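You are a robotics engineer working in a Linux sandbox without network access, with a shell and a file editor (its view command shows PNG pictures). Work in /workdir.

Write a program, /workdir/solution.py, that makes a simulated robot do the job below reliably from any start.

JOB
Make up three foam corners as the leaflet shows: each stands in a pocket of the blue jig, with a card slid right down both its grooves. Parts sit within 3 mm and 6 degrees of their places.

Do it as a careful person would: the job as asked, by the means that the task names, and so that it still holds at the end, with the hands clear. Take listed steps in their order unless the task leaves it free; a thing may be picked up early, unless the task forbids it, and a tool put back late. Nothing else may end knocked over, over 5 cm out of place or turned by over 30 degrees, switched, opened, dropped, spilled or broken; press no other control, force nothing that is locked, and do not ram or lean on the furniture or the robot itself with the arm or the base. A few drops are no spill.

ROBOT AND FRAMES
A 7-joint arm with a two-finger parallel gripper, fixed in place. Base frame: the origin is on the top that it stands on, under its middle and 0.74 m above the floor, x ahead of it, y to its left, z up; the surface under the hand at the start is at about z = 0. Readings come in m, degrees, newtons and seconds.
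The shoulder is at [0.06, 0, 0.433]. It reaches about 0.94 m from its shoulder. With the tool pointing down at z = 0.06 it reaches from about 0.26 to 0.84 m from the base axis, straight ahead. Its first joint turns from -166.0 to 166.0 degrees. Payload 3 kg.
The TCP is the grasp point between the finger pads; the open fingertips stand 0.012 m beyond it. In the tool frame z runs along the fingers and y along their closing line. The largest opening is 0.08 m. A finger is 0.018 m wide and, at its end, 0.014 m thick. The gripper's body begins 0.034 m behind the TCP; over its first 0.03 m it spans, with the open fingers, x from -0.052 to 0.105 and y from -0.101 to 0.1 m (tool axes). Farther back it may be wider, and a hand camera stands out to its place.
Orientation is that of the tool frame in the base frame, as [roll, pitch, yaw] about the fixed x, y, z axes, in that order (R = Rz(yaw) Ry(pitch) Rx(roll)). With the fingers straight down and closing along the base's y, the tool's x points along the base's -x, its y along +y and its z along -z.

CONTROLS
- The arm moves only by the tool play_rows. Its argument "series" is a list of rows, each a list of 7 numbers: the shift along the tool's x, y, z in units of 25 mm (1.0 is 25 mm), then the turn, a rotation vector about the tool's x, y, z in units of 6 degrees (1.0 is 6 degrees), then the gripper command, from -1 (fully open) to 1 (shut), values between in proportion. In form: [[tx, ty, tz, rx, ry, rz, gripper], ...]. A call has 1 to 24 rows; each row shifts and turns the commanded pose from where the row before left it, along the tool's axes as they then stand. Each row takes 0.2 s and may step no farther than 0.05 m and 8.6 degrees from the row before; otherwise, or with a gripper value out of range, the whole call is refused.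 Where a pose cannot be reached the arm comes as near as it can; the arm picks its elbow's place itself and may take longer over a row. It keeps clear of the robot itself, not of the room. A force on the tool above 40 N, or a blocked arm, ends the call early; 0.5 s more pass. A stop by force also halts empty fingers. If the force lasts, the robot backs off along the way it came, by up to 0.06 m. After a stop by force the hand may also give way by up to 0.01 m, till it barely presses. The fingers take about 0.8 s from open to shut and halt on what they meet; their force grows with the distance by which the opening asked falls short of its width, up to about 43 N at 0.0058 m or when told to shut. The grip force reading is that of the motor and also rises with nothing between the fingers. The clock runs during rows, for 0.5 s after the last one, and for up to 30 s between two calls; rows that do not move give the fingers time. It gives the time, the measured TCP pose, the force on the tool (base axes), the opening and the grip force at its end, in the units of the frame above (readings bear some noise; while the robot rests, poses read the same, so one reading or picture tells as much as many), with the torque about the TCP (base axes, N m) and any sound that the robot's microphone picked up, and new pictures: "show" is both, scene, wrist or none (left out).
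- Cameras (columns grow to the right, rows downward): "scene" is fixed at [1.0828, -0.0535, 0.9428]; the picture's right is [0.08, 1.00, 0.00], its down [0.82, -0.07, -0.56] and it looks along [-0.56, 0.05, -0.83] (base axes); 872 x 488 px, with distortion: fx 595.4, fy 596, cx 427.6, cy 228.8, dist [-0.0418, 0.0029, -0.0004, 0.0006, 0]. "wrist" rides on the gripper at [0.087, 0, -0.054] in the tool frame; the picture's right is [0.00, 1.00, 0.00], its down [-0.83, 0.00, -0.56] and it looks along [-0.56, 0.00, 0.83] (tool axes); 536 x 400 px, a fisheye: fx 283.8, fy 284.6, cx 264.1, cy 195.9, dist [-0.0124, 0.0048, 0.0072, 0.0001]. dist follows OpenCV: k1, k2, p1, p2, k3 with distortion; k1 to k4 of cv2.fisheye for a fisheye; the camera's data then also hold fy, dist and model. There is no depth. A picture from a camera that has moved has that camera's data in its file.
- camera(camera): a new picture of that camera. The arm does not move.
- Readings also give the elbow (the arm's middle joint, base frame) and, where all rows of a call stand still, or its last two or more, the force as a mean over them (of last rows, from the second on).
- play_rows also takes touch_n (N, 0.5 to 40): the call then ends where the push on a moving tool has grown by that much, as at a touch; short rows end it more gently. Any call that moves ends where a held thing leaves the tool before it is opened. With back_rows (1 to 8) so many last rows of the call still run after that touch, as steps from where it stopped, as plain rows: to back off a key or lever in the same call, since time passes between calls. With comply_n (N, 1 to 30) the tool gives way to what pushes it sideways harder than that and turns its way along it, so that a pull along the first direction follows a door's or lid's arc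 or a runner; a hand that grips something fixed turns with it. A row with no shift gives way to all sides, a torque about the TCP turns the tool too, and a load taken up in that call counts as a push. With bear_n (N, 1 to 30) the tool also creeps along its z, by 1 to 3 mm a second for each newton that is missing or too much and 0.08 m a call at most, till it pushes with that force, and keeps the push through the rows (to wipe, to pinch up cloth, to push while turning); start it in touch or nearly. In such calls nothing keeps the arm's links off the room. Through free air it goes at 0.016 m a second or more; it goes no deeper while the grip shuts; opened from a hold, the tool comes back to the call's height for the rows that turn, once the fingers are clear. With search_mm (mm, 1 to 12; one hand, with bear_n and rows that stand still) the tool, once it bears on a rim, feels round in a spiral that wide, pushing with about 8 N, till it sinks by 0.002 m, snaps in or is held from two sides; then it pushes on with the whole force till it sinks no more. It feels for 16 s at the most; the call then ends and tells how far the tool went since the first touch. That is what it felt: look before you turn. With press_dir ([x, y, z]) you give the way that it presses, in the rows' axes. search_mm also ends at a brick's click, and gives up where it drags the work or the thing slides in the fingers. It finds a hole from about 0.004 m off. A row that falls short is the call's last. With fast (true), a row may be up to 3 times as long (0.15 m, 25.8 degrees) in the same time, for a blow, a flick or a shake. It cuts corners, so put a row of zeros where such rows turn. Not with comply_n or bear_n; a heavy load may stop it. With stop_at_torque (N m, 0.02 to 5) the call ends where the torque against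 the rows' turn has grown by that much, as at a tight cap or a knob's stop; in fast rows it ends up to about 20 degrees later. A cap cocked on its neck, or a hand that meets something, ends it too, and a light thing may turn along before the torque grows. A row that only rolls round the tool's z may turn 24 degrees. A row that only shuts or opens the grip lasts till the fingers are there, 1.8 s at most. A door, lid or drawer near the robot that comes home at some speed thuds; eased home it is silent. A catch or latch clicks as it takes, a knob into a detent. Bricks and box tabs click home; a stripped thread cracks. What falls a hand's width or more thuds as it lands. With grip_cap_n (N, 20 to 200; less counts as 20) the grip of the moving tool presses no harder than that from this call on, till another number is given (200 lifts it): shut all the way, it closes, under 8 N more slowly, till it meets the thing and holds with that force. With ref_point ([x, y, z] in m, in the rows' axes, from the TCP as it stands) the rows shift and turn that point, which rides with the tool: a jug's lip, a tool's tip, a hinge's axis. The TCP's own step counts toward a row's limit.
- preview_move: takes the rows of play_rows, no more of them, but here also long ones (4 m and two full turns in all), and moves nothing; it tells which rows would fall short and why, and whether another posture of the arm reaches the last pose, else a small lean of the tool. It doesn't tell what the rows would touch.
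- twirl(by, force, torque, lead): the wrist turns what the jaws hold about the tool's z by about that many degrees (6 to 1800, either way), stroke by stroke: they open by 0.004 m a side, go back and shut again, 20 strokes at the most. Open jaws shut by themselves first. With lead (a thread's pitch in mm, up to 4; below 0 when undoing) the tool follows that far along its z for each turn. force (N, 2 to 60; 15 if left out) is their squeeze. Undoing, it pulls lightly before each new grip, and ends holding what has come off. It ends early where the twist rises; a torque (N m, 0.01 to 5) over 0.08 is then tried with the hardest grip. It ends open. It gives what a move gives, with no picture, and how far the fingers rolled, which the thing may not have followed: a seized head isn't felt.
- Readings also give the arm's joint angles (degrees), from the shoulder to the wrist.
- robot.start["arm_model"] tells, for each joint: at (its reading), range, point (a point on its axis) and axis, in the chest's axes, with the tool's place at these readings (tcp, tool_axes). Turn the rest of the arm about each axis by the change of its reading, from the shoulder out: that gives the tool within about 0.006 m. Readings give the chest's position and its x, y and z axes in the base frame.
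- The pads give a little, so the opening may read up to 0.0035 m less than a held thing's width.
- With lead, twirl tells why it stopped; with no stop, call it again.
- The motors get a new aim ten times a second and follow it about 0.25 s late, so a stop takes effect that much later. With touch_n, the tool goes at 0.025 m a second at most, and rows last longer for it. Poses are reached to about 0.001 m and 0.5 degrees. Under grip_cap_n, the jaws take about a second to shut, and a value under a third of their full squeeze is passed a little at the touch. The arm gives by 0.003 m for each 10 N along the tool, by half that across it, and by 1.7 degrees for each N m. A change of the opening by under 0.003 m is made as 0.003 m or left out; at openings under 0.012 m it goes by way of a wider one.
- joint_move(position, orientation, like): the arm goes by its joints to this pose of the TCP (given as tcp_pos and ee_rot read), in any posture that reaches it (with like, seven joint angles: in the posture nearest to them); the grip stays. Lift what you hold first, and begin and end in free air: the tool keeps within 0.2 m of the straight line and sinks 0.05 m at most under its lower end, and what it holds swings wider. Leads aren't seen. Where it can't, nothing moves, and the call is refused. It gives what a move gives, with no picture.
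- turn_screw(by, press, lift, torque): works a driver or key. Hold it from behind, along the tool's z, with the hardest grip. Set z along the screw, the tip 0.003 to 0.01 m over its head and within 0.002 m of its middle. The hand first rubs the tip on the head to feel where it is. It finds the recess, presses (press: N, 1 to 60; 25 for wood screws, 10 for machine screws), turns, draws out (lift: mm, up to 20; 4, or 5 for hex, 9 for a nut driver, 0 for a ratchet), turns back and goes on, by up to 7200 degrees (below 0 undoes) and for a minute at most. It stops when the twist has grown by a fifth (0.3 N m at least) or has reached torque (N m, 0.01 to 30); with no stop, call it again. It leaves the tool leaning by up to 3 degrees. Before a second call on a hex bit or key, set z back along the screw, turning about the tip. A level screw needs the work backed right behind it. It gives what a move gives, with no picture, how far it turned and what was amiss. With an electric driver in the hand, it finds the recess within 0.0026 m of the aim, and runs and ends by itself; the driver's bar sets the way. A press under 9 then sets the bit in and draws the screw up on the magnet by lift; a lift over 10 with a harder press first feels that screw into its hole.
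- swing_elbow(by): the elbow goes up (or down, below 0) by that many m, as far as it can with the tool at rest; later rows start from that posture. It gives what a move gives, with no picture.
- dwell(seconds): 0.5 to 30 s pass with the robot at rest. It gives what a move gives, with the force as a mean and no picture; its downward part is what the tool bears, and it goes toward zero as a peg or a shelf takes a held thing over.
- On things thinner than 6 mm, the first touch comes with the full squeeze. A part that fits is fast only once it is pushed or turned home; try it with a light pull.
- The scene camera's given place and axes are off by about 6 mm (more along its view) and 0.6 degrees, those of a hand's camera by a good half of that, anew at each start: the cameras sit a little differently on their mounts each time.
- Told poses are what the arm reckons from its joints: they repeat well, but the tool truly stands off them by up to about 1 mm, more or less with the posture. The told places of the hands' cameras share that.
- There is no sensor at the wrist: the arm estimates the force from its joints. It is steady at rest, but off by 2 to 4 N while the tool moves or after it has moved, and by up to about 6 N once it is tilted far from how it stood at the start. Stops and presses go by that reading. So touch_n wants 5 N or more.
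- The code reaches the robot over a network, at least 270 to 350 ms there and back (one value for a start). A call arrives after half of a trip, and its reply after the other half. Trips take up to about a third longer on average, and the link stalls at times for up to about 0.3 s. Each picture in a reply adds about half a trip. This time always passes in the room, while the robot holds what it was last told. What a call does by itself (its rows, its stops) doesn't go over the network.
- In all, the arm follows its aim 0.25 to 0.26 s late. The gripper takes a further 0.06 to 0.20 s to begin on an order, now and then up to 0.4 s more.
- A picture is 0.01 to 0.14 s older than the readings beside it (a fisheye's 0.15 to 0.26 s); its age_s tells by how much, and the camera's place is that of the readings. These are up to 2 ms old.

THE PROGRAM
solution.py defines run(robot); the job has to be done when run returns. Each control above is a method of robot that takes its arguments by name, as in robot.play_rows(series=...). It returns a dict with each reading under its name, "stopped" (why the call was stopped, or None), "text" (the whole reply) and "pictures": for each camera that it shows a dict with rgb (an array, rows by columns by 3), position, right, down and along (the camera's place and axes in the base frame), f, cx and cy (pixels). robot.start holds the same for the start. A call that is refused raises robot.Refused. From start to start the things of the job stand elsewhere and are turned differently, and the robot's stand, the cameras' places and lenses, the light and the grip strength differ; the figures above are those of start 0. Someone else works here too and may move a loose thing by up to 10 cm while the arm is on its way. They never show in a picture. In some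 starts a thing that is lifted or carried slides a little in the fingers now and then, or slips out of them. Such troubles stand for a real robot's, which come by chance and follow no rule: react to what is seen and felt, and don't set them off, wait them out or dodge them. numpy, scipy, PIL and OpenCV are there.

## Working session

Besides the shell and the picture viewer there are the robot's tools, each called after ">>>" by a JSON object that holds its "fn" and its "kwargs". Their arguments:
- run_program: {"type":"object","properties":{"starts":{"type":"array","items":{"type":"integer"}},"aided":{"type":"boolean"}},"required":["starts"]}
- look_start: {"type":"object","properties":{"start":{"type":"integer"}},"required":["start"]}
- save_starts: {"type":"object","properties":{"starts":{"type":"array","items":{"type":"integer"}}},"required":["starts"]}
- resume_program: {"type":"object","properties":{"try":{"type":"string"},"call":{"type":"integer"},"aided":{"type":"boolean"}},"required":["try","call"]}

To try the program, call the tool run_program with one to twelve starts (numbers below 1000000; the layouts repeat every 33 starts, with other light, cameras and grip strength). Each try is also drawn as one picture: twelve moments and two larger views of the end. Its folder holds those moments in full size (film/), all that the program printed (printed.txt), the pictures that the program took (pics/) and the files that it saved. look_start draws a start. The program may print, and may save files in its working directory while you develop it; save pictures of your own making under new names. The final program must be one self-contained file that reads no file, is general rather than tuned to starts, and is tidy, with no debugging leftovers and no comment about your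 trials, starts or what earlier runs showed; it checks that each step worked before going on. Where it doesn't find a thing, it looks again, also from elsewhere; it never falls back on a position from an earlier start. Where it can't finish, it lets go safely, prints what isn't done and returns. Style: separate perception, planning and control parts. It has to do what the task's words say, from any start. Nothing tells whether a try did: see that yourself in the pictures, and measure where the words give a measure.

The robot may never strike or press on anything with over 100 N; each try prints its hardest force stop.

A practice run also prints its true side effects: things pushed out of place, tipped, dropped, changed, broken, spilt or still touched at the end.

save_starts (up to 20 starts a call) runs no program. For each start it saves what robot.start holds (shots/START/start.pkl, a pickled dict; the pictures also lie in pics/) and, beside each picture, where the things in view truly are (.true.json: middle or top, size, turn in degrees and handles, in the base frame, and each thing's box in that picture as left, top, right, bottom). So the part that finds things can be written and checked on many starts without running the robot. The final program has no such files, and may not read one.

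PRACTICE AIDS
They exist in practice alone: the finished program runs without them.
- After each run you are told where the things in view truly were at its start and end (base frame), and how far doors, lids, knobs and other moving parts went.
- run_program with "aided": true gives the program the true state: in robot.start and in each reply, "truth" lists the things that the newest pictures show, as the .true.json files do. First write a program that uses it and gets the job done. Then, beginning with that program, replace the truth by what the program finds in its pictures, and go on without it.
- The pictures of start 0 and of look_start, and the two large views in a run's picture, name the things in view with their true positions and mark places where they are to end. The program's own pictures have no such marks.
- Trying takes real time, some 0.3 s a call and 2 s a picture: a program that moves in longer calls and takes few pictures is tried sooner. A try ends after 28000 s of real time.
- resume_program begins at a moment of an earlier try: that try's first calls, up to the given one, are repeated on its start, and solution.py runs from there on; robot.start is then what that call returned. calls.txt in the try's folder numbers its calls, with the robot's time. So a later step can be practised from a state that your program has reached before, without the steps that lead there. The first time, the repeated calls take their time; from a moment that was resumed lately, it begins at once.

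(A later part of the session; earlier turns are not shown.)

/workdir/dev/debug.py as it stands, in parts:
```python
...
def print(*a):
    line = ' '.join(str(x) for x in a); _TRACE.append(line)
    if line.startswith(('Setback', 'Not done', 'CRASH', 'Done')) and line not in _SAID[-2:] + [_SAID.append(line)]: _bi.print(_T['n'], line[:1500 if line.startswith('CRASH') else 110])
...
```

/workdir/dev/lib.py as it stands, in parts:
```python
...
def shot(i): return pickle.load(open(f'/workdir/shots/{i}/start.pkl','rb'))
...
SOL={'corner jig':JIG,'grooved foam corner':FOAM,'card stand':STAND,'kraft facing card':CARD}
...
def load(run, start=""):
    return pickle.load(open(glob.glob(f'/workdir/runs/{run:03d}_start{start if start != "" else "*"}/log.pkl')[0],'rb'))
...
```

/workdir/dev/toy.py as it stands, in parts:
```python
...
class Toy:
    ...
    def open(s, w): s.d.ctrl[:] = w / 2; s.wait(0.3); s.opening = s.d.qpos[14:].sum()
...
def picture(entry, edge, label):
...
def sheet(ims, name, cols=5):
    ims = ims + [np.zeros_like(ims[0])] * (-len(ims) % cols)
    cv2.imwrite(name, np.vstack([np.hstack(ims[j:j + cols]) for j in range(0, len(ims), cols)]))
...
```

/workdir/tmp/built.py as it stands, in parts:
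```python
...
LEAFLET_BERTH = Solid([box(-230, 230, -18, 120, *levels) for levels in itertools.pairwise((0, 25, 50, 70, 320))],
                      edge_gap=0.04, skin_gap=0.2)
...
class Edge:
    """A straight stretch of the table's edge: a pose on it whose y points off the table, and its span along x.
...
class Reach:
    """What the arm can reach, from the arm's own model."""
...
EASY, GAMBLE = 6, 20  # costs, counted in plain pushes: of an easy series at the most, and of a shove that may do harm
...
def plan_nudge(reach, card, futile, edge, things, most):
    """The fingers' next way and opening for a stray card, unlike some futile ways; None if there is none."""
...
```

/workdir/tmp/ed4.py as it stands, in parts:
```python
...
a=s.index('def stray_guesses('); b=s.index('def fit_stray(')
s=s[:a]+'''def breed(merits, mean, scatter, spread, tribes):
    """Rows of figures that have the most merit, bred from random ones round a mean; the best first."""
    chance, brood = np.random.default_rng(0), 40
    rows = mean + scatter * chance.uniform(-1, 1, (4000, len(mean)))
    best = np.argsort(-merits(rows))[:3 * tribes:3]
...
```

```bash
cd /workdir && grep -n "^4[0-5][0-9] " runs/069_start17/trace.txt | cut -c1-200 | sed -n 11,62p; cat > tmp/t6.py <<'E'
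exec(open('/workdir/dev/toy.py').read())
L = load(69, 17)
card, futile, ed, things = L[86]['plan']
edge = Edge.__new__(Edge); edge.__dict__.update(ed); things = [(SOL.get(n, LEAFLET_BERTH), p) for n, p in things]
ZOOM = 1.2; a = picture(('see', card, plan_nudge(Reach(shot(17)), card, futile, edge, things, EASY), things), edge, '86')
ims = [cv2.resize(a, (400, 400))] + [cv2.resize(L[k]['pic']['rgb'][:, :, ::-1], (536, 400)) for k in (85, 86, 87)]
cv2.imwrite('/workdir/tmp/a.png', np.hstack(ims))
E
python3 tmp/t6.py
```

```text
642:410 912s picture<wrist<new n1 p[155.  371.8 210. ] r[179.8, -4.4, 166.5] w0.0 F[3.8, 0.6, -1.2] q[ 55   0  21 159  12  21  78]  
646:411 preview_move every row is in reach
647:412 916s open<scoop_card<try_scoop n2 p[155.  371.8 210.1] r[179.8, -4.4, 166.5] w39.9 F[3.8, 0.7, -1.1] q[ 55   0  21 159  12  21  78]  
648:413 922s move<travel<scoop_card n24 p[207.5 390.4 192.2] r[179.8, 0.7, -21.8] w39.9 F[-0.7, 0.9, -1.0] q[ 45   9  22 153  -8  20 -84]  
649:414 924s move<travel<scoop_card n8 p[213.8 392.7  63.5] r[-179.9, 0.2, -0.2] w39.9 F[1.9, 0.9, 1.1] q[ 59  34   3 144 -30   3 -88]  
650:415 926s feel<scoop_card<try_scoop n8 p[213.9 392.4  33.9] r[-179.9, 0.2, -0.2] w39.9 F[2.9, 0.5, -0.2] q[ 62  39   0 141 -30   0 -87]  
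651:416 930s creep<scoop_card<try_scoop n10 p[214.4 451.1  74.6] r[179.9, 0.2, -0.3] w39.9 F[1.4, 0.1, -0.8] q[ 57  35   9 135 -27  11 -88]  
652:417 932s pinch<take<scoop_card n2 p[214.4 451.1  74.6] r[-180.0, 0.2, -0.3] w0.0 F[1.4, 0.1, -0.9] q[ 57  35   9 135 -27  11 -88]  
653:418 933s move<scoop_card<try_scoop n3 p[214.4 451.5  99.1] r[-180.0, 0.2, -0.3] w0.0 F[2.2, 1.4, -2.9] q[ 55  31  12 137 -26  14 -90]  
654:419 935s move<scoop_card<try_scoop n4 p[214.4 451.4 178. ] r[-180.0, 0.2, -0.3] w0.0 F[1.4, 1.6, -2.4] q[ 46  18  22 141 -18  23 -96]  
656:420 939s move<travel<look_at n17 p[195.8 392.4 210. ] r[179.9, -4.4, -109.0] w0.0 F[1.6, 2.2, -0.8] q[ 54   6  17 151  -3  28   2]  
657:421 940s picture<wrist<new n1 p[195.8 392.6 210. ] r[179.8, -4.4, -108.7] w0.0 F[1.5, 2.1, -0.8] q[ 54   6  17 151  -3  29   2]  
659:422 944s move<travel<look_at n12 p[269.7 422.9 210.6] r[180.0, -4.2, -28.9] w0.0 F[0.8, 1.9, -0.7] q[ 47  12  16 142 -16  27 -74]  
660:423 944s picture<wrist<new n1 p[269.2 422.3 210.3] r[180.0, -4.2, -28.9] w0.0 F[0.9, 1.7, -1.2] q[ 47  12  16 142 -16  27 -74]  
662:424 950s move<travel<look_at n23 p[152.4 459.8 209.7] r[-179.9, -4.1, 171.0] w0.0 F[3.2, 0.5, -0.2] q[ 71  11   7 143   6  26  82]  
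663:425 951s picture<wrist<new n1 p[152.5 459.7 209.7] r[-179.9, -4.1, 171.2] w0.0 F[3.1, 0.6, -0.3] q[ 70  11   7 143   6  26  81]  
668:426 preview_move every row is in reach
669:427 955s open<scoop_card<try_scoop n2 p[152.4 459.7 209.7] r[-179.9, -4.1, 171.2] w39.9 F[3.2, 0.7, -0.3] q[ 70  11   7 143   6  26  81]  
670:428 960s move<travel<scoop_card n21 p[184.6 415.9  60.5] r[-149.7, -22.5, -90.4] w39.9 F[2.9, 3.3, -0.1] q[ 81  38   0 128 -52  44  33]  
671:429 963s feel<scoop_card<try_scoop n8 p[199.7 404.9  35.7] r[-149.8, -22.4, -90.3] w39.9 F[1.2, 4.8, 0.9] q[ 81  42  -2 128 -55  41  35]  
672:430 966s creep<scoop_card<try_scoop n9 p[218.5 414.7  59. ] r[-149.8, -22.4, -90.3] w39.9 F[0.7, 4.2, 0.0] q[ 79  39  -1 128 -54  43  31]  
673:431 967s pinch<take<scoop_card n2 p[218.6 414.6  58.9] r[-149.8, -22.4, -90.3] w0.0 F[0.6, 4.0, 0.1] q[ 79  39  -1 128 -54  43  31]  
674:432 969s move<scoop_card<try_scoop n3 p[206.  422.6  79. ] r[-149.8, -22.4, -90.3] w0.0 F[1.7, 3.5, -1.9] q[ 79  36   0 128 -51  45  30]  
675:433 970s move<scoop_card<try_scoop n4 p[206.4 422.1 178.2] r[-149.9, -22.2, -90.0] w0.0 F[1.4, 3.9, -2.4] q[ 77  20   3 134 -46  52  22]  
677:434 973s move<travel<look_at n9 p[196.3 379.8 210.6] r[179.8, -3.9, -109.4] w0.0 F[1.7, 1.6, -1.4] q[ 63   4   7 153   0  27   0]  
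678:435 974s picture<wrist<new n1 p[196.5 379.6 210.3] r[179.9, -4.0, -109.4] w0.0 F[1.0, 1.4, -1.2] q[ 64   4   7 153  -1  27   0]  
680:436 977s move<travel<look_at n12 p[270.3 409.5 209.7] r[179.6, -4.0, -29.4] w0.0 F[0.4, 1.6, -0.6] q[ 57  10   6 145 -12  26 -78]  
681:437 978s picture<wrist<new n1 p[270.  409.1 209.8] r[179.7, -4.1, -29.6] w0.0 F[0.6, 1.6, -0.3] q[ 57  10   6 145 -12  26 -77]  
683:438 984s move<travel<look_at n24 p[158.5 446.1 209.2] r[179.4, -3.9, 177.7] w0.0 F[2.1, 0.8, -0.5] q[ 76  10   1 146   9  25  72]  
684:439 985s move<travel<look_at n1 p[153.4 447.2 209.9] r[-179.8, -4.0, 170.4] w0.0 F[2.0, 0.9, -0.8] q[ 77  10   1 146   9  26  79]  
685:440 986s picture<wrist<new n1 p[153.7 447.3 210. ] r[-179.9, -4.0, 170.5] w0.0 F[1.8, 0.8, -0.8] q[ 77  10   1 145   9  26  79]  
691:441 992s move<travel<nudge n11 p[269.1 390.1 114.6] r[179.8, -0.2, -134.8] w0.0 F[0.9, 0.5, 0.3] q[ 63  25  -1 145   3  10  14]  
692:442 998s feel<nudge<try_nudge n23 p[268.5 390.4  22.3] r[179.8, -0.2, -134.9] w0.0 F[0.7, 0.6, 0.0] q[ 62  42   0 138   3   0  14]  
693:443 1000s feel<nudge<try_nudge n6 p[268.8 390.9  18.3] r[179.8, -0.2, -134.9] w0.0 F[1.7, 0.3, 1.2] q[ 62  43   0 138   3   0  14] STOP stopped in row 6: the force on the tool changed by as much a
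694:444 1001s feel<nudge<try_nudge n1 p[268.8 390.7  21.2] r[179.8, -0.1, -134.9] w0.0 F[1.6, 1.3, -1.7] q[ 62  42   0 138   3   0  14]  
695:445 1003s feel<nudge<try_nudge n5 p[268.3 390.7  18.2] r[-180.0, 0.2, -134.9] w0.0 F[0.6, 0.7, 0.4] q[ 62  43   0 138   3  -1  15] STOP stopped in row 5: the force on the tool changed by as much a
696:446 1006s creep<nudge<try_nudge n7 p[219.  438.8  18.2] r[-180.0, 0.3, -134.9] w0.0 F[1.9, 1.1, -0.9] q[ 72  44  -1 134   6   2  21]  heard: thud, thud
697:447 1008s move<back_up<nudge n2 p[219.2 439.2  37.8] r[-180.0, 0.3, -134.9] w0.0 F[0.5, 2.3, -0.8] q[ 72  40  -1 135   6   4  21]  
698:448 1010s move<travel<look_at n11 p[159.1 414.1 210.5] r[-179.8, -4.4, -103.5] w0.0 F[2.4, 2.2, -1.5] q[ 74   6   2 149  -1  29   1]  
699:449 1011s picture<wrist<new n1 p[159.6 414.  210.1] r[-179.9, -4.3, -103.5] w0.0 F[1.9, 2.3, -1.4] q[ 74   7   2 149  -1  29   1]  
701:450 1015s move<travel<look_at n12 p[230.1 451.7 209.7] r[179.7, -4.2, -23.0] w0.0 F[0.0, 0.6, -1.1] q[ 65  13   5 140 -11  28 -78]  
702:451 1016s picture<wrist<new n1 p[230.2 451.6 209.8] r[179.7, -4.2, -23.3] w0.0 F[-0.1, 0.8, -1.1] q[ 65  13   5 140 -11  28 -77]  
704:452 1022s move<travel<look_at n24 p[115.9 476.6 209.2] r[179.7, -3.8, -176.5] w0.0 F[1.8, -0.3, -0.9] q[ 89  12  -6 141  11  27  70]  
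705:453 1023s move<travel<look_at n1 p[110.5 477.2 209.7] r[179.9, -4.3, 176.8] w0.0 F[3.1, 1.8, -1.2] q[ 90  12  -6 141  12  27  76]  
706:454 1024s picture<wrist<new n1 p[110.4 477.1 209.8] r[179.9, -4.3, 176.7] w0.0 F[3.3, 1.3, -0.9] q[ 90  12  -6 141  12  27  76]  
710:455 1030s move<travel<look_at n24 p[171.3 509.5 209.7] r[-178.1, 1.0, -28.0] w0.0 F[-0.5, 1.3, -0.2] q[ 65  17  12 135  -6  26 -70]  
711:456 1033s move<travel<look_at n12 p[206.4 527.5 210. ] r[-180.0, -4.1, 56.7] w0.0 F[0.0, 1.1, -0.3] q[  50   22   24  130  -21   28 -147]  
712:457 1034s raise_elbow<travel<look_at n0 p[206.3 527.5 210.1] r[180.0, -4.1, 56.5] w0.0 F[-0.1, 0.7, -0.2] q[  50   22   24  130  -21   28 -147]  out of reach, approached as far as the arm can: row
713:458 1035s picture<wrist<new n1 p[206.3 527.5 210.1] r[180.0, -4.1, 56.5] w0.0 F[-0.1, 0.8, -0.2] q[  50   22   24  130  -21   28 -147]  
716:459 1041s move<travel<look_at n24 p[178.5 557.5 210.1] r[177.3, 0.8, -115.2] w0.0 F[2.3, 1.0, 0.5] q[ 81  23  -3 124   7  32   7]  
```

View /workdir/tmp/a.png

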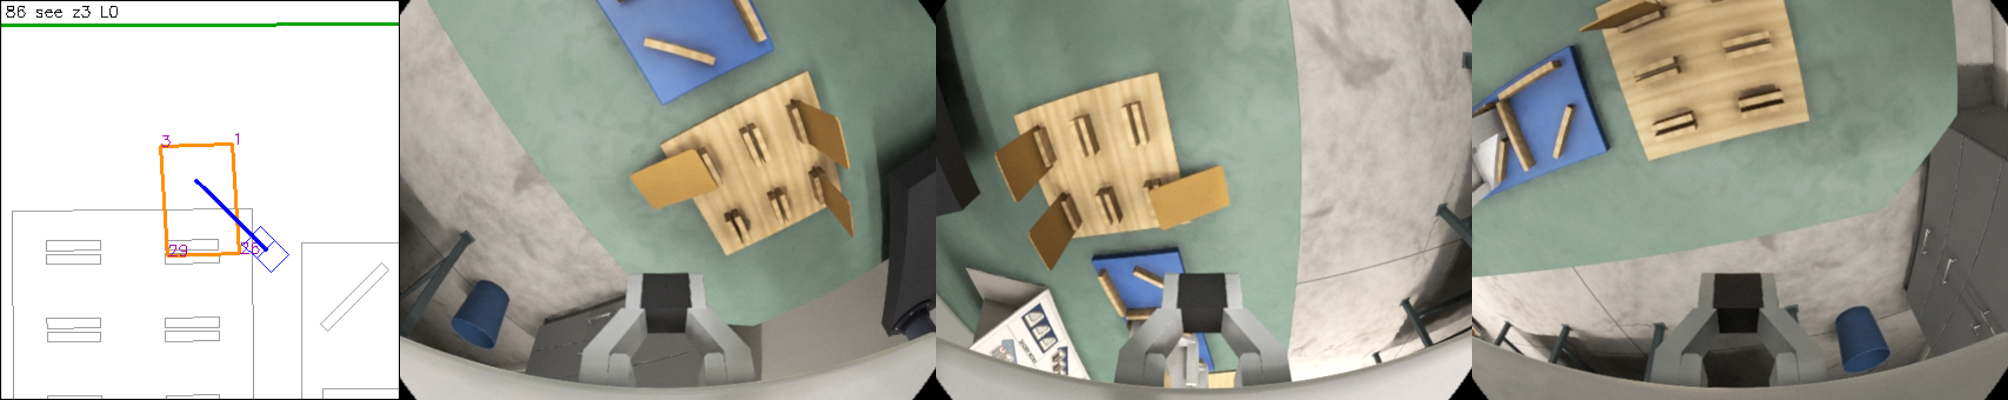

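```bash
cd /workdir && head -c 1500 runs/069_start12/printed.txt; grep -n "Done\|Setback" runs/069_start12/trace.txt | head -30 | cut -c1-170;  cat > tmp/t6.py <<'E'
exec(open('/workdir/dev/toy.py').read())
L = load(69, 12)
ims = [cv2.resize(L[k]['pic']['rgb'][:, :, ::-1], (536, 400)) for k in (94,103,107, 167, 168, 169, 170, 171, 172)]
sheet(ims, '/workdir/tmp/a.png', 3)
E
python3 tmp/t6.py; awk '$1>=667 && $1<=717 || $1>=791' runs/069_start12/trace.txt | grep -v "picture<" | cut -c1-190 | head -90
```

```text
32 Setback DROP foam [568. 289. 148.]
32 Setback: stopped in row 6: the held thing left the tool; the commanded pose is now the measured one.
40 Done foam v3/12 0.83 [555. 353.  52.] t81 n9 
90 Setback DROP card [356. 308. 225.]
90 Setback: the held thing left the tool (injected).
101 Done card v3/28 0.90 [287. 310.   4.] t93 n4 
101 Done None 3s
101 Done make_room False [176. 339.]
101 Done restock False
144 Done card v3/37 0.86 [287. 310.   4.] t87 n4 
144 Done None 3s
144 Done make_room False [176. 339.]
144 Done restock False
223 Done card v3/56 0.89 [287. 310.   4.] t93 n5 
223 Done None 3s
223 Done make_room False [176. 339.]
223 Done restock False
255 Done card v3/63 0.89 [287. 310.   4.] t87 n5 
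255 Done None 3s
255 Done make_room False [176. 340.]
255 Done restock False
266 Setback DROP card [248. 347. 225.]
266 Setback: the held thing left the tool (injected).
278 Done card v3/68 0.82 [221. 302.  17.] t65 n25 
287 Done scoop end o40 lean 5 slant 0 False w0.0
294 Done card v3/71 0.89 [220. 292.  14.] t69 n21 
294 Done nudge0 L0 [175. 268.   9.] > [265. 268.] 0 0s
312 Done card v3/74 0.55 [283. 312.   6.] t93 n6 [([285, 334, 5], 86), ([289, 302, 6], 95)]
316 Done card v4/75 0.68 [286. 335.   5.] t85 n5 
319 Done card v5/76 0.68 [286. 335.   4.] t94 n5 
321 Done card v6/77 0.78 [290. 303.   6.] t97 n8 
321 Done nudge0 L0 [241. 291.  15.] > [280. 300.] 0 0s
334 Done card v3/80 0.59 [310. 329.   4.] t93 n5 [([300, 342, 4], 87), ([317, 316, 4], 93)]
338 Done card v4/81 0.77:Setback DROP foam [568. 289. 148.]
78:Setback: stopped in row 6: the held thing left the tool; the commanded pose is now the measured one.
90:Done foam v3/12 0.83 [555. 353.  52.] t81 n9 
177:Setback DROP card [356. 308. 225.]
178:Setback: the held thing left the tool (injected).
200:Done card v3/28 0.90 [287. 310.   4.] t93 n4 
201:Done None 3s
202:Done make_room False [176. 339.]
203:Done restock False
271:Done card v3/37 0.86 [287. 310.   4.] t87 n4 
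272:Done None 3s
273:Done make_room False [176. 339.]
274:Done restock False
407:Done card v3/56 0.89 [287. 310.   4.] t93 n5 
408:Done None 3s
409:Done make_room False [176. 339.]
410:Done restock False
459:Done card v3/63 0.89 [287. 310.   4.] t87 n5 
460:Done None 3s
461:Done make_room False [176. 340.]
462:Done restock False
476:Setback DROP card [248. 347. 225.]
477:Setback: the held thing left the tool (injected).
500:Done card v3/68 0.82 [221. 302.  17.] t65 n25 
510:Done scoop end o40 lean 5 slant 0 False w0.0
523:Done card v3/71 0.89 [220. 292.  14.] t69 n21 
524:Done nudge0 L0 [175. 268.   9.] > [265. 268.] 0 0s
548:Done card v3/74 0.55 [283. 312.   6.] t93 n6 [([285, 334, 5], 86), ([289, 302, 6], 95)]
554:Done card v4/75 0.68 [286. 335.   5.] t85 n5 
559:Done card v5/76 0.68 [286. 335.   4.] t94 n5 
   VIEW 0 scene
   find corner jig (423.0 341.8 3.2 y103.3 t0.6) merit 0.97  err [-4.2 -0.2  3.2] -0.7 6.4s
   find corner jig (428.7 336.1 -3.4 y104.2 t0.7) merit 0.76  err [ 1.6 -6.1 -3.4] 0.2 6.4s
   VIEW 1 wrist
   find corner jig (432.2 345.2 -6.3 y103.8 t0.4) merit 0.96  err [ 5.1  3.1 -6.3] -0.2 3.3s
   find corner jig (430.8 358.8 -10.0 y103.8 t1.0) merit 0.50  err [  3.6  16.7 -10. ] -0.2 3.3s
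   locate None (447.8 98.2 -0.6 y-174.0 t29.0) merit 0.92 moved [-15.9   5.5   2.5] [1.  1.2 0.6] 
   locate None (316.9 557.3 1.4 y-0.4 t30.1) merit 0.28 moved [ 2.4 -1.1  1. ] [-0.1 -0.1  0.2] 
   locate None (214.3 142.6 -0.6 y165.7 t30.2) merit 0.27 moved [-0.3  0.2 -0.5] [-0.2  0.1 -0.7] 
   locate None (121.0 157.3 3.8 y171.1 t30.0) merit 0.23 moved [ 1.3 -2.1  3.2] [ 0.   0.5 -0.3] 
   locate None (271.9 729.2 -0.9 y61.1 t30.0) merit 0.10 moved [1.5 2.  0.2] [ 0.   0.1 -0.2] 
   locate None (60.0 51.1 0.1 y124.7 t30.0) merit 0.24 moved [11.1  9.2  5.4] [-0.   0.1  2.9] 
   VIEW 2 wrist
   find corner jig (432.0 341.0 -6.0 y103.8 t0.1) merit 0.95  err [ 5.1 -1.  -6. ] -0.2 1.6s
   find corner jig (429.5 351.7 -6.6 y103.7 t0.1) merit 0.66  err [ 2.5  9.7 -6.6] -0.3 1.6s
   VIEW 3 wrist
   find corner jig (430.0 346.8 -6.5 y103.8 t0.3) merit 0.95  err [ 2.9  4.7 -6.5] -0.2 1.4s
   find corner jig (427.5 355.1 -4.8 y103.8 t0.6) merit 0.61  err [ 0.6 13.  -4.8] -0.2 1.4s
   VIEW 4 wrist
   find corner jig (424.0 346.3 -6.1 y103.8 t0.3) merit 0.91  err [-2.9  4.2 -6.1] -0.2 1.6s
   find corner jig (420.4 356.9 -8.8 y103.7 t0.3) merit 0.67  err [-6.5 14.9 -8.8] -0.3 1.6s
   VIEW 5 wrist
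   find corner jig (423.5 340.5 -6.0 y103.8 t0.1) merit 0.93  err [-3.5 -1.5 -6. ] -0.2 2.9s
   find corner jig (421.3 350.6 -5.4 y103.9 t1.1) merit 0.63  err [-6.   8.6 -5.5] -0.1 2.9s
   calibrated [ 0.1  0.8 -7.6] [0.25, 0.05, 0.04] (427.5 342.8 -0.0 y103.8 t0.0)  err [ 0.5  0.8 -0. ] -0.2
   find grooved foam corner (726.0 308.1 9.5 y68.8 t0.9) merit 0.98  err [-0.7 -3.7  3.4] -0.2 5.1s
   find grooved foam corner (817.7 479.8 7.5 y98.0 t4.9) merit 0.94  err [ 0.7 -3.1  4.3] -1.0 5.1s
   find grooved foam corner (893.5 221.9 10.2 y-155.6 t0.9) merit 0.93  err [-0.3 -5.1  4.2] 0.4 5.1s
   find grooved foam corner (1008.4 -69.2 5.7 y90.0 t1.0) merit 0.40  err [ 114.8 -296.9   -0.3] 66.0 5.1s
   find card stand (170.6 337.8 0.1 y179.7 t0.5) merit 0.93  err [-4.5  0.9  0.1] -0.3 14.8s
   find card stand (170.6 337.8 0.1 y-0.3 t0.5) merit 0.93  err [-4.5  0.9  0.1] -0.3 14.8s
   VIEW 6 wrist
   find card stand (175.7 337.8 -0.2 y-0.1 t0.0) merit 0.86  err [ 0.7  0.8 -0.2] -0.1 9.2s
   find card stand (175.7 337.8 -0.2 y179.9 t0.0) merit 0.86  err [ 0.7  0.8 -0.2] -0.1 9.2s
   VIEW 7 wrist
   find grooved foam corner (728.2 313.0 5.4 y69.4 t0.6) merit 0.91  err [ 1.8  0.7 -0.6] 0.4 1.3s
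   find grooved foam corner (816.9 483.2 5.1 y98.5 t3.9) merit 0.91  err [ 0.3 -0.5  2. ] -0.5 1.3s
   find grooved foam corner (888.7 231.9 5.4 y-166.2 t1.5) merit 0.59  err [-5.4  5.6 -0.6] -10.2 1.3s
   find grooved foam corner (665.5 332.5 4.8 y-105.4 t1.6) merit 0.35  err [-61.9  20.6  -1.2] 5.6 1.3s
   grasp (0, 3, 0, 'spare 74.8')
   VIEW 8 wrist
   locate grooved foam corner (726.8 312.4 6.0 y69.5 t0.1) merit 0.90 moved [-1.1  1.1  0.6] [0.5 0.4 0.1]  err [0.9 0.3 0. ] 0.5
   VIEW 9 wrist
   locate grooved foam corner (726.8 312.9 57.2 y69.8 t0.4) merit 0.84 moved [ 0.6  0.4 -1.2] [0.2 0.6 0.2]  err [ 0.1  1.1 -0.8] -0.2
Setback DROP foam [568. 289. 148.]
Setback: stopped in row 6: the held thing left the tool; the commanded pose is now the measured one.
   VIEW 10 wrist
   VIEW 11 wrist
   VIEW 12 wrist
Done foam v3/12 0.83 [555. 353.  52.] t81 n9 
   VIEW 13 wrist
   locate grooved foam corner (600.9 333.1 45.0 y66.2 t81.7) merit 0.81 moved [ 0.  -0.9 -0.3] [-0.6  0.1  0.3]  err [0.6 1.  0.2] 0.2
   locate grooved foam corner (600.9 333.1 45.0 y66.2 t81.7) merit 0.81 moved [ 0.  -0.9 -0.3] [-0.6  0.1  0.3]  err [0.6 1.  0.2] 0.2
   VIEW 14 wrist
   locate grooved foam corner (601.7 331.7 101.5 y65.4 t81.8) merit 0.72 moved [ 0.1  1.  -1.3] [ 0.1  0.2 -0.2]  err [ 1.5  0.  -0.4] -0.6
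   VIEW 15 wrist
   locate grooved foam corner (606.1 328.6 117.4 y65.5 t0.7) merit 0.84 moved [ 0.2  0.9 -0.4] [ 0.6 -0.1 -0. ]  err [-0.4  1.2 -1.6] -0.5
   VIEW 16 wrist
   locate grooved foam corner (606.4 326.9 26.2 y65.7 t0.1) merit 0.85 moved [-0.   0.1 -0. ] [0.1 0.  0. ]  err [-0.5  0.9 -1.8] -0.3
   VIEW 17 wrist
   find grooved foam corner (817.9 483.1 4.9 y98.5 t3.8) merit 0.90  err [ 1.  -0.6  1.8] -0.5 1.2s
   find grooved foam corner (606.5 326.4 3.2 y65.9 t0.8) merit 0.90  err [-0.  -0.   3.2] -0.1 1.2s
   find grooved foam corner (709.6 424.9 4.8 y98.3 t0.9) merit 0.46  err [-105.6  -62.2    1.8] -0.7 1.2s
   find grooved foam corner (787.2 219.6 4.8 y84.9 t1.2) merit 0.45  err [-106.4   -6.6   -1.2] 60.9 1.2s
   grasp (0, 3, 0, 'spare 168.3')
   VIEW 18 wrist
   locate grooved foam corner (606.8 327.4 0.3 y65.9 t0.1) merit 0.90 moved [ 1.   0.1 -2.9] [ 0.4  0.7 -0. ]  err [0.9 1.3 0.3] -0.1
   VIEW 19 wrist
   locate grooved foam corner (606.8 328.3 56.5 y66.0 t0.4) merit 0.81 moved [ 0.6  0.1 -1.1] [0.  0.7 0.1]  err [ 1.1  1.6 -1.5] 0.0
   VIEW 20 wrist
   locate grooved foam corner (457.5 236.5 57.9 y103.7 t0.2) merit 0.80 moved [-0.1 -0.1  0.1] [-0.1 -0.1  0. ]  err [ 0.3  1.5 -2.1] 0.7
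   locate corner jig (427.8 342.9 -0.1 y103.7 t0.0) merit 0.77 moved [ 0.  -0.3 -0.1] [-0. -0. -0.]  err [ 0.8  0.9 -0.1] -0.3
   locate corner jig (427.8 342.9 -0.1 y103.7 t0.0) merit 0.78 moved [ 0.  -0.3 -0.1] [-0. -0. -0.]  err [ 0.8  0.9 -0.1] -0.3
   VIEW 21 wrist
   locate grooved foam corner (456.4 236.2 38.7 y103.7 t0.2) merit 0.81 moved [-0.   0.1 -0.1] [0. 0. 0.]  err [ 0.2  1.2 -1.3] 0.7
   locate corner jig (427.7 342.7 0.0 y103.7 t0.0) merit 0.66 moved [-0.1  0.1  0. ] [-0. -0. -0.]  err [0.7 0.7 0. ] -0.3
   locate corner jig (427.7 342.7 0.0 y103.7 t0.0) merit 0.66 moved [-0.1  0.2  0. ] [-0. -0.  0.]  err [0.7 0.7 0. ] -0.3
   VIEW 22 wrist
   locate grooved foam corner (456.8 238.9 14.0 y103.5 t1.2) merit 0.90 moved [1.4 0.3 0.9] [ 0.2 -0.9 -0.2]  err [-0.2  1.9 -1. ] 0.5
   VIEW 23 wrist
   locate corner jig (427.5 342.9 -0.5 y103.8 t0.0) merit 0.95 moved [ 0.2  0.2 -0.5] [ 0.  -0.   0.1]  err [ 0.5  0.9 -0.5] -0.2
   locate grooved foam corner (457.2 236.9 13.6 y103.6 t0.0) merit 0.82 moved [-2.   0.1  0.1] [-0. -0.  0.]  err [ 0.2  0.8 -0.4] -0.4
   OFFSET 0 [-0.1 -0.5  0.1] [-0.  -0.  -0.2] {}
   VIEW 24 wrist
   locate card stand (175.5 338.6 -0.4 y-0.1 t0.0) merit 0.82 moved [-0.2  0.8 -0.4] [-0. -0.  0.]  err [ 0.5  1.6 -0.4] -0.1
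   locate card stand (175.5 338.6 -0.4 y-0.1 t0.0) merit 0.81 moved [-0.2  0.8 -0.4] [-0. -0.  0.]  err [ 0.5  1.6 -0.4] -0.1
Setback DROP card [356. 308. 225.]
Setback: the held thing left the tool (injected).
   VIEW 25 wrist
   locate corner jig (427.5 342.8 -0.2 y103.8 t0.0) merit 0.95 moved [-0.1  0.1 -0.2] [ 0. -0. -0.]  err [ 0.5  0.8 -0.2] -0.2
```

View /workdir/tmp/a.png

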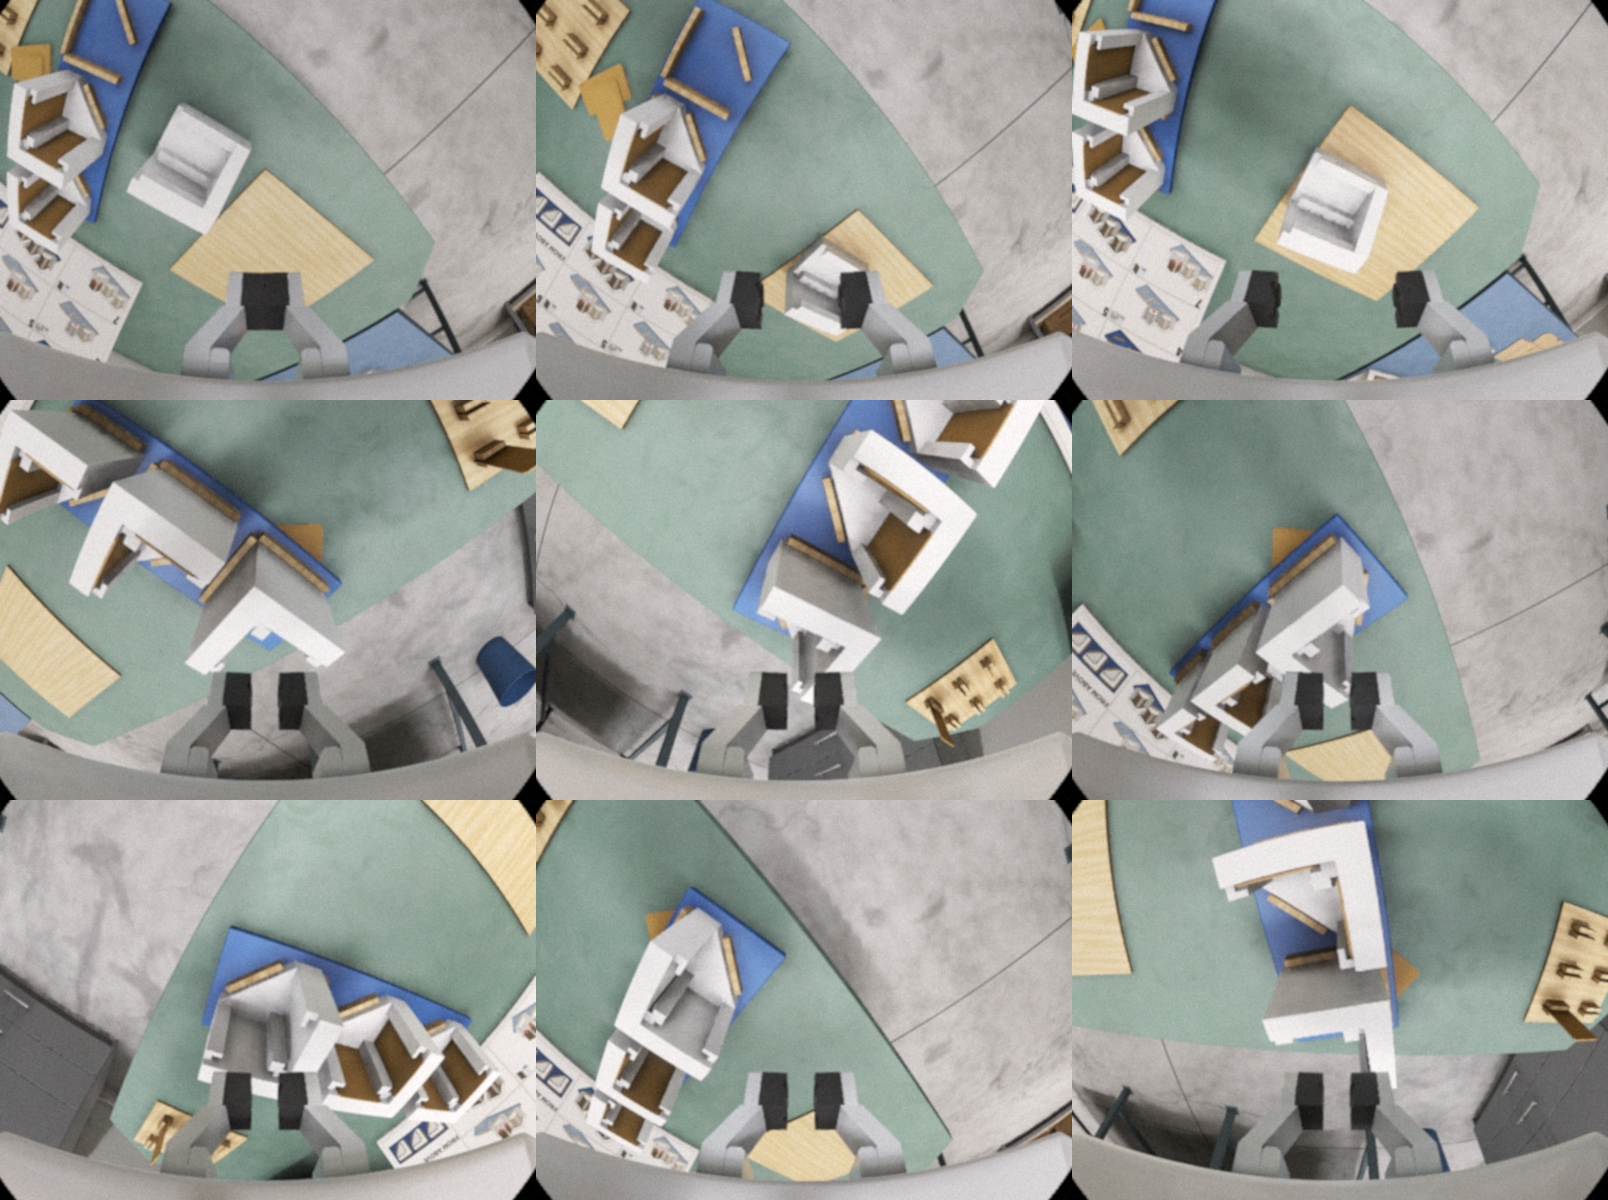

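```bash
cd /workdir && cat > dev/tr.py <<'E'
import sys, re
path, a, b = sys.argv[1], int(sys.argv[2]), int(sys.argv[3]); n = 0
for l in open(f'/workdir/runs/{path}/trace.txt'):
    m = re.match(r'(\d+) (\d+s|preview)', l)
    if m: n = int(m[1])
    if a <= n <= b and not re.search(r'picture<|raise_elbow|look_at|preview_move every', l): print(re.sub(r' q\[[^\]]*\]', '', l.rstrip())[:170])
E
python3 dev/tr.py 069_start12 667 720 | head -70; echo ...; python3 dev/tr.py 069_start12 791 840 | head -50
```

```text
667 1621s move<scoop_card<try_scoop n5 p[282.6 567.2 177.9] r[-134.8, -0.5, -156.2] w1.4 F[0.2, 1.8, -2.3]  hardest press of base, trunk or arm so far: 46 N | stops so fa
Done scoop end o28 lean 45 slant 0 True w1.4
668 1627s move<travel<return_card n24 p[114.8 470.1 225.1] r[177.0, -2.5, -14.1] w1.4 F[-1.2, 1.0, 0.1]  hardest press of base, trunk or arm so far: 46 N | stops so far: 
669 1628s move<travel<return_card n4 p[ 97.8 461.  190. ] r[179.9, 0.1, -0.4] w1.4 F[-1.4, 0.8, -1.0]  hardest press of base, trunk or arm so far: 46 N | stops so far: 4
   VIEW 154 wrist
   locate card stand (55.4 406.8 -0.4 y-0.6 t0.0) merit 0.77 moved [-0.1 -0.3 -0.4] [ 0. -0. -0.]  err [ 0.4  0.8 -0.4] 0.4
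   locate card stand (55.4 406.8 -0.4 y-0.6 t0.0) merit 0.77 moved [-0.1 -0.3 -0.4] [ 0. -0. -0.]  err [ 0.4  0.8 -0.4] 0.4
671 1631s move<return_card<try_scoop n2 p[ 98.1 466.  120. ] r[179.9, 0.1, -0.4] w1.4 F[-1.7, 0.4, -0.4]  hardest press of base, trunk or arm so far: 46 N | stops so far:
672 1635s feel<return_card<try_scoop n19 p[ 98.  466.8  99. ] r[179.9, 0.1, -0.4] w1.4 F[-0.9, 0.9, -1.4] STOP stopped in row 14: the force on the tool changed by as much
673 1636s feel<return_card<try_scoop n1 p[ 98.3 466.  101.6] r[179.9, 0.1, -0.4] w1.4 F[-0.7, 1.0, -2.3]  hardest press of base, trunk or arm so far: 46 N | stops so far:
674 1637s feel<return_card<try_scoop n10 p[ 98.3 467.1  99.3] r[179.9, 0.1, -0.4] w1.4 F[-1.2, 0.9, -1.0] STOP stopped in row 5: the force on the tool changed by as much 
675 1638s move<return_card<try_scoop n1 p[ 97.5 465.4 104.3] r[-179.7, -0.1, -0.9] w1.4 F[-1.8, 0.4, -2.1]  hardest press of base, trunk or arm so far: 46 N | stops so fa
676 1639s move<return_card<try_scoop n1 p[ 97.8 460.5 103.8] r[-179.8, -0.1, -0.8] w1.4 F[-1.5, 0.7, -1.8]  hardest press of base, trunk or arm so far: 46 N | stops so fa
677 1642s feel<return_card<try_scoop n11 p[ 97.6 460.8  82.4] r[-179.9, -0.1, -0.8] w1.4 F[-1.1, 1.7, -1.7]  hardest press of base, trunk or arm so far: 46 N | stops so f
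678 1644s open<release<return_card n2 p[ 97.8 460.8  83.4] r[-179.8, -0.1, -0.3] w10.4 F[-1.1, 2.5, -1.2]  hardest press of base, trunk or arm so far: 46 N | stops so far
679 1645s move<release<return_card n3 p[ 97.7 460.3 128.6] r[-179.8, -0.1, -0.4] w10.4 F[0.4, 1.0, -1.7]  hardest press of base, trunk or arm so far: 46 N | stops so far:
   VIEW 155 wrist
   VIEW 156 wrist
   VIEW 157 wrist
   locate card stand (55.7 406.7 -0.3 y-0.6 t0.0) merit 0.87 moved [ 0.3 -0.1 -0.3] [-0. -0. -0.]  err [ 0.7  1.7 -0.3] 0.4
   stray None 3 [([359, 429, 1], 90)]
   VIEW 158 wrist
   stray None 4 [([359, 429, 1], 90)]
   VIEW 159 wrist
   stray None 5 [([359, 429, 1], 90)]
   VIEW 160 wrist
   stray None 6 [([359, 429, 1], 90)]
   VIEW 161 wrist
   VIEW 162 wrist
   VIEW 163 wrist
   stray None 3 [([359, 429, 1], 90)]
   VIEW 164 wrist
   stray None 4 [([359, 429, 1], 90)]
   VIEW 165 wrist
   stray None 5 [([359, 429, 1], 90)]
   VIEW 166 wrist
   stray None 6 [([359, 429, 1], 90)]
   VIEW 167 wrist
   VIEW 168 wrist
   VIEW 169 wrist
Done card v3/169 0.00 [329. 456.  40.] t63 n76 [([359, 429, 1], 90)]
...
   VIEW 196 wrist
   stray None 6 [([359, 429, 1], 90)]
Done restock False
Setback: no card is left in the stand.
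792 1948s move<travel<withdraw n1 p[729.  395.5 224.7] r[-179.9, 2.7, -67.3] w10.4 F[-2.0, 1.7, -2.1]  hardest press of base, trunk or arm so far: 46 N | stops so far: 4
   VIEW 197 wrist
   locate card stand (56.0 406.8 -0.3 y-0.6 t0.0) merit 0.75 moved [ 0.3  0.1 -0.3] [-0. -0.  0.]  err [ 1.   1.8 -0.3] 0.4
   locate card stand (55.9 406.8 -0.3 y-0.6 t0.0) merit 0.74 moved [ 0.3  0.1 -0.3] [-0. -0.  0.]  err [ 0.9  1.8 -0.3] 0.4
795 1956s open<move_stand<put_stand_back n2 p[ 56.5 358.5 191.6] r[179.9, -4.0, -89.1] w30.4 F[-0.7, 2.0, -2.3]  hardest press of base, trunk or arm so far: 46 N | stops 
796 1957s move<travel<move_stand n1 p[ 55.8 360.  191.6] r[179.9, -4.0, -89.1] w30.4 F[-0.8, 1.9, -2.2]  hardest press of base, trunk or arm so far: 46 N | stops so far: 
797 1961s move<travel<move_stand n18 p[ 98.5 462.3  54.2] r[-179.9, 0.4, -0.8] w30.4 F[-0.8, 3.7, 1.5]  hardest press of base, trunk or arm so far: 46 N | stops so far: 4
798 1963s feel<move_stand<put_stand_back n8 p[ 99.  462.1  54.3] r[-179.8, 0.2, -0.7] w30.4 F[-0.7, 1.6, -1.5] STOP stopped in row 2: the force on the tool changed by as 
799 1964s feel<move_stand<put_stand_back n1 p[ 98.2 460.9  56.6] r[-179.8, 0.1, -0.7] w30.4 F[-0.9, 1.7, -2.8]  hardest press of base, trunk or arm so far: 46 N | stops s
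800 1965s feel<move_stand<put_stand_back n9 p[ 99.  461.5  54.2] r[-179.8, 0.2, -0.7] w30.4 F[-1.0, 1.9, -1.5] STOP stopped in row 3: the force on the tool changed by as 
Setback: the fingers met something on the way to the card stand.
801 1967s move<withdraw<insist n5 p[ 99.1 461.   93.7] r[-179.8, 0.1, -0.7] w30.4 F[-1.3, 0.3, -1.2]  hardest press of base, trunk or arm so far: 46 N | stops so far: 4
802 1969s move<travel<withdraw n5 p[ 98.3 461.9 225.6] r[179.7, -0.1, -0.8] w30.4 F[-2.0, 1.6, -2.7]  hardest press of base, trunk or arm so far: 46 N | stops so far: 4
   VIEW 198 wrist
   locate card stand (55.8 406.7 -0.3 y-0.6 t0.0) merit 0.76 moved [-0.2 -0.2 -0.3] [-0. -0.  0.]  err [ 0.8  1.7 -0.3] 0.4
   locate card stand (55.8 406.7 -0.3 y-0.6 t0.0) merit 0.76 moved [-0.2 -0.2 -0.3] [-0. -0.  0.]  err [ 0.8  1.7 -0.3] 0.4
806 1980s move<travel<move_stand n20 p[ 97.6 461.6  54.2] r[179.8, 0.2, -0.5] w30.4 F[-0.8, 4.3, 2.2]  hardest press of base, trunk or arm so far: 46 N | stops so far: 4
807 1982s feel<move_stand<put_stand_back n8 p[ 98.2 463.3  54.1] r[-180.0, 0.3, -0.4] w30.4 F[0.5, 2.0, 0.6] STOP stopped in row 3: the force on the tool passed its limit
808 1983s feel<move_stand<put_stand_back n1 p[ 97.9 463.1  56.6] r[-179.9, 0.2, -0.4] w30.4 F[0.3, 3.1, -1.6]  hardest press of base, trunk or arm so far: 46 N | stops so
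809 1984s feel<move_stand<put_stand_back n9 p[ 97.7 464.1  54.2] r[-180.0, 0.3, -0.4] w30.4 F[0.3, 2.7, -0.7] STOP stopped in row 3: the force on the tool changed by as m
Setback: the fingers met something on the way to the card stand.
810 1986s move<withdraw<insist n5 p[ 97.8 462.9  93.9] r[-180.0, 0.2, -0.5] w30.4 F[0.4, 1.2, -1.9]  hardest press of base, trunk or arm so far: 46 N | stops so far: 5, t
811 1988s move<travel<withdraw n5 p[ 97.  462.4 225.1] r[-180.0, 0.2, -0.4] w30.4 F[-0.3, 0.3, -2.7]  hardest press of base, trunk or arm so far: 46 N | stops so far: 5, 
   VIEW 199 wrist
   locate card stand (55.9 407.0 -0.2 y-0.6 t0.0) merit 0.74 moved [ 0.2  0.3 -0.2] [-0. -0.  0.]  err [ 0.9  2.  -0.2] 0.4
   locate card stand (55.9 407.0 -0.2 y-0.6 t0.0) merit 0.73 moved [ 0.2  0.3 -0.2] [-0. -0.  0.]  err [ 0.9  2.  -0.2] 0.4
815 1995s move<travel<move_stand n1 p[ 56.3 359.3 190.3] r[180.0, -4.0, -89.4] w30.4 F[0.9, 1.7, -1.7]  hardest press of base, trunk or arm so far: 46 N | stops so far: 5
816 2000s move<travel<move_stand n18 p[ 98.5 461.   54.1] r[179.7, 0.0, -0.4] w30.4 F[-1.3, 2.4, -0.3] STOP stopped in row 18: the force on the tool passed its limit at 4
Setback: stopped in row 18: the force on the tool passed its limit at 40 N (the readings are from after the stop); the commanded pose is now the measured one.
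817 2001s move<withdraw<insist n4 p[ 97.9 460.6  93.9] r[179.7, 0.0, -0.5] w30.4 F[0.0, 2.3, -2.0]  hardest press of base, trunk or arm so far: 46 N | stops so far: 6, th
818 2003s move<travel<withdraw n5 p[ 97.8 459.8 225.6] r[179.7, 0.0, -0.5] w30.4 F[0.3, 1.3, -1.9]  hardest press of base, trunk or arm so far: 46 N | stops so far: 6, th
   VIEW 200 wrist
   locate card stand (55.6 407.0 -0.3 y-0.6 t0.0) merit 0.74 moved [-0.3  0.  -0.3] [-0.  -0.  -0.1]  err [ 0.6  1.  -0.3] 0.4
   locate card stand (55.6 407.0 -0.3 y-0.6 t0.0) merit 0.74 moved [-0.3  0.  -0.3] [-0.  -0.  -0.1]  err [ 0.6  1.  -0.3] 0.4
822 2014s move<travel<move_stand n18 p[ 97.8 462.1  54.2] r[179.8, 0.3, -0.4] w30.4 F[-0.9, 2.0, -0.9] STOP stopped in row 18: the force on the tool passed its limit at 4
Setback: stopped in row 18: the force on the tool passed its limit at 40 N (the readings are from after the stop); the commanded pose is now the measured one.
823 2016s move<withdraw<insist n5 p[ 98.1 462.1  94.1] r[179.8, 0.2, -0.4] w30.4 F[-1.7, 2.5, -2.7]  hardest press of base, trunk or arm so far: 46 N | stops so far: 7, t
824 2017s move<travel<withdraw n5 p[ 97.3 461.8 224.8] r[179.9, 0.3, -0.5] w30.4 F[-1.1, -0.1, -1.8]  hardest press of base, trunk or arm so far: 46 N | stops so far: 7, 
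   VIEW 201 wrist
   locate card stand (55.7 406.9 -0.3 y-0.6 t0.0) merit 0.76 moved [ 0.1 -0.1 -0.3] [-0. -0.  0.]  err [ 0.7  0.9 -0.3] 0.4
   locate card stand (55.7 406.9 -0.3 y-0.6 t0.0) merit 0.76 moved [ 0.1 -0.1 -0.3] [-0. -0.  0.]  err [ 0.7  0.9 -0.3] 0.4
828 2028s move<travel<move_stand n18 p[ 97.3 460.7  54.2] r[179.6, 0.1, -0.6] w30.4 F[-0.8, 2.3, 0.0] STOP stopped in row 18: the force on the tool passed its limit at 40
Setback: stopped in row 18: the force on the tool passed its limit at 40 N (the readings are from after the stop); the commanded pose is now the measured one.
829 2030s move<withdraw<insist n4 p[ 97.7 460.2  93.9] r[179.6, 0.1, -0.6] w30.4 F[-0.4, 1.6, -1.2]  hardest press of base, trunk or arm so far: 46 N | stops so far: 8, t
830 2032s move<travel<withdraw n5 p[ 97.3 460.8 226. ] r[179.7, 0.1, -0.6] w30.4 F[-1.4, 0.6, -2.3]  hardest press of base, trunk or arm so far: 46 N | stops so far: 8, t
   VIEW 202 wrist
```

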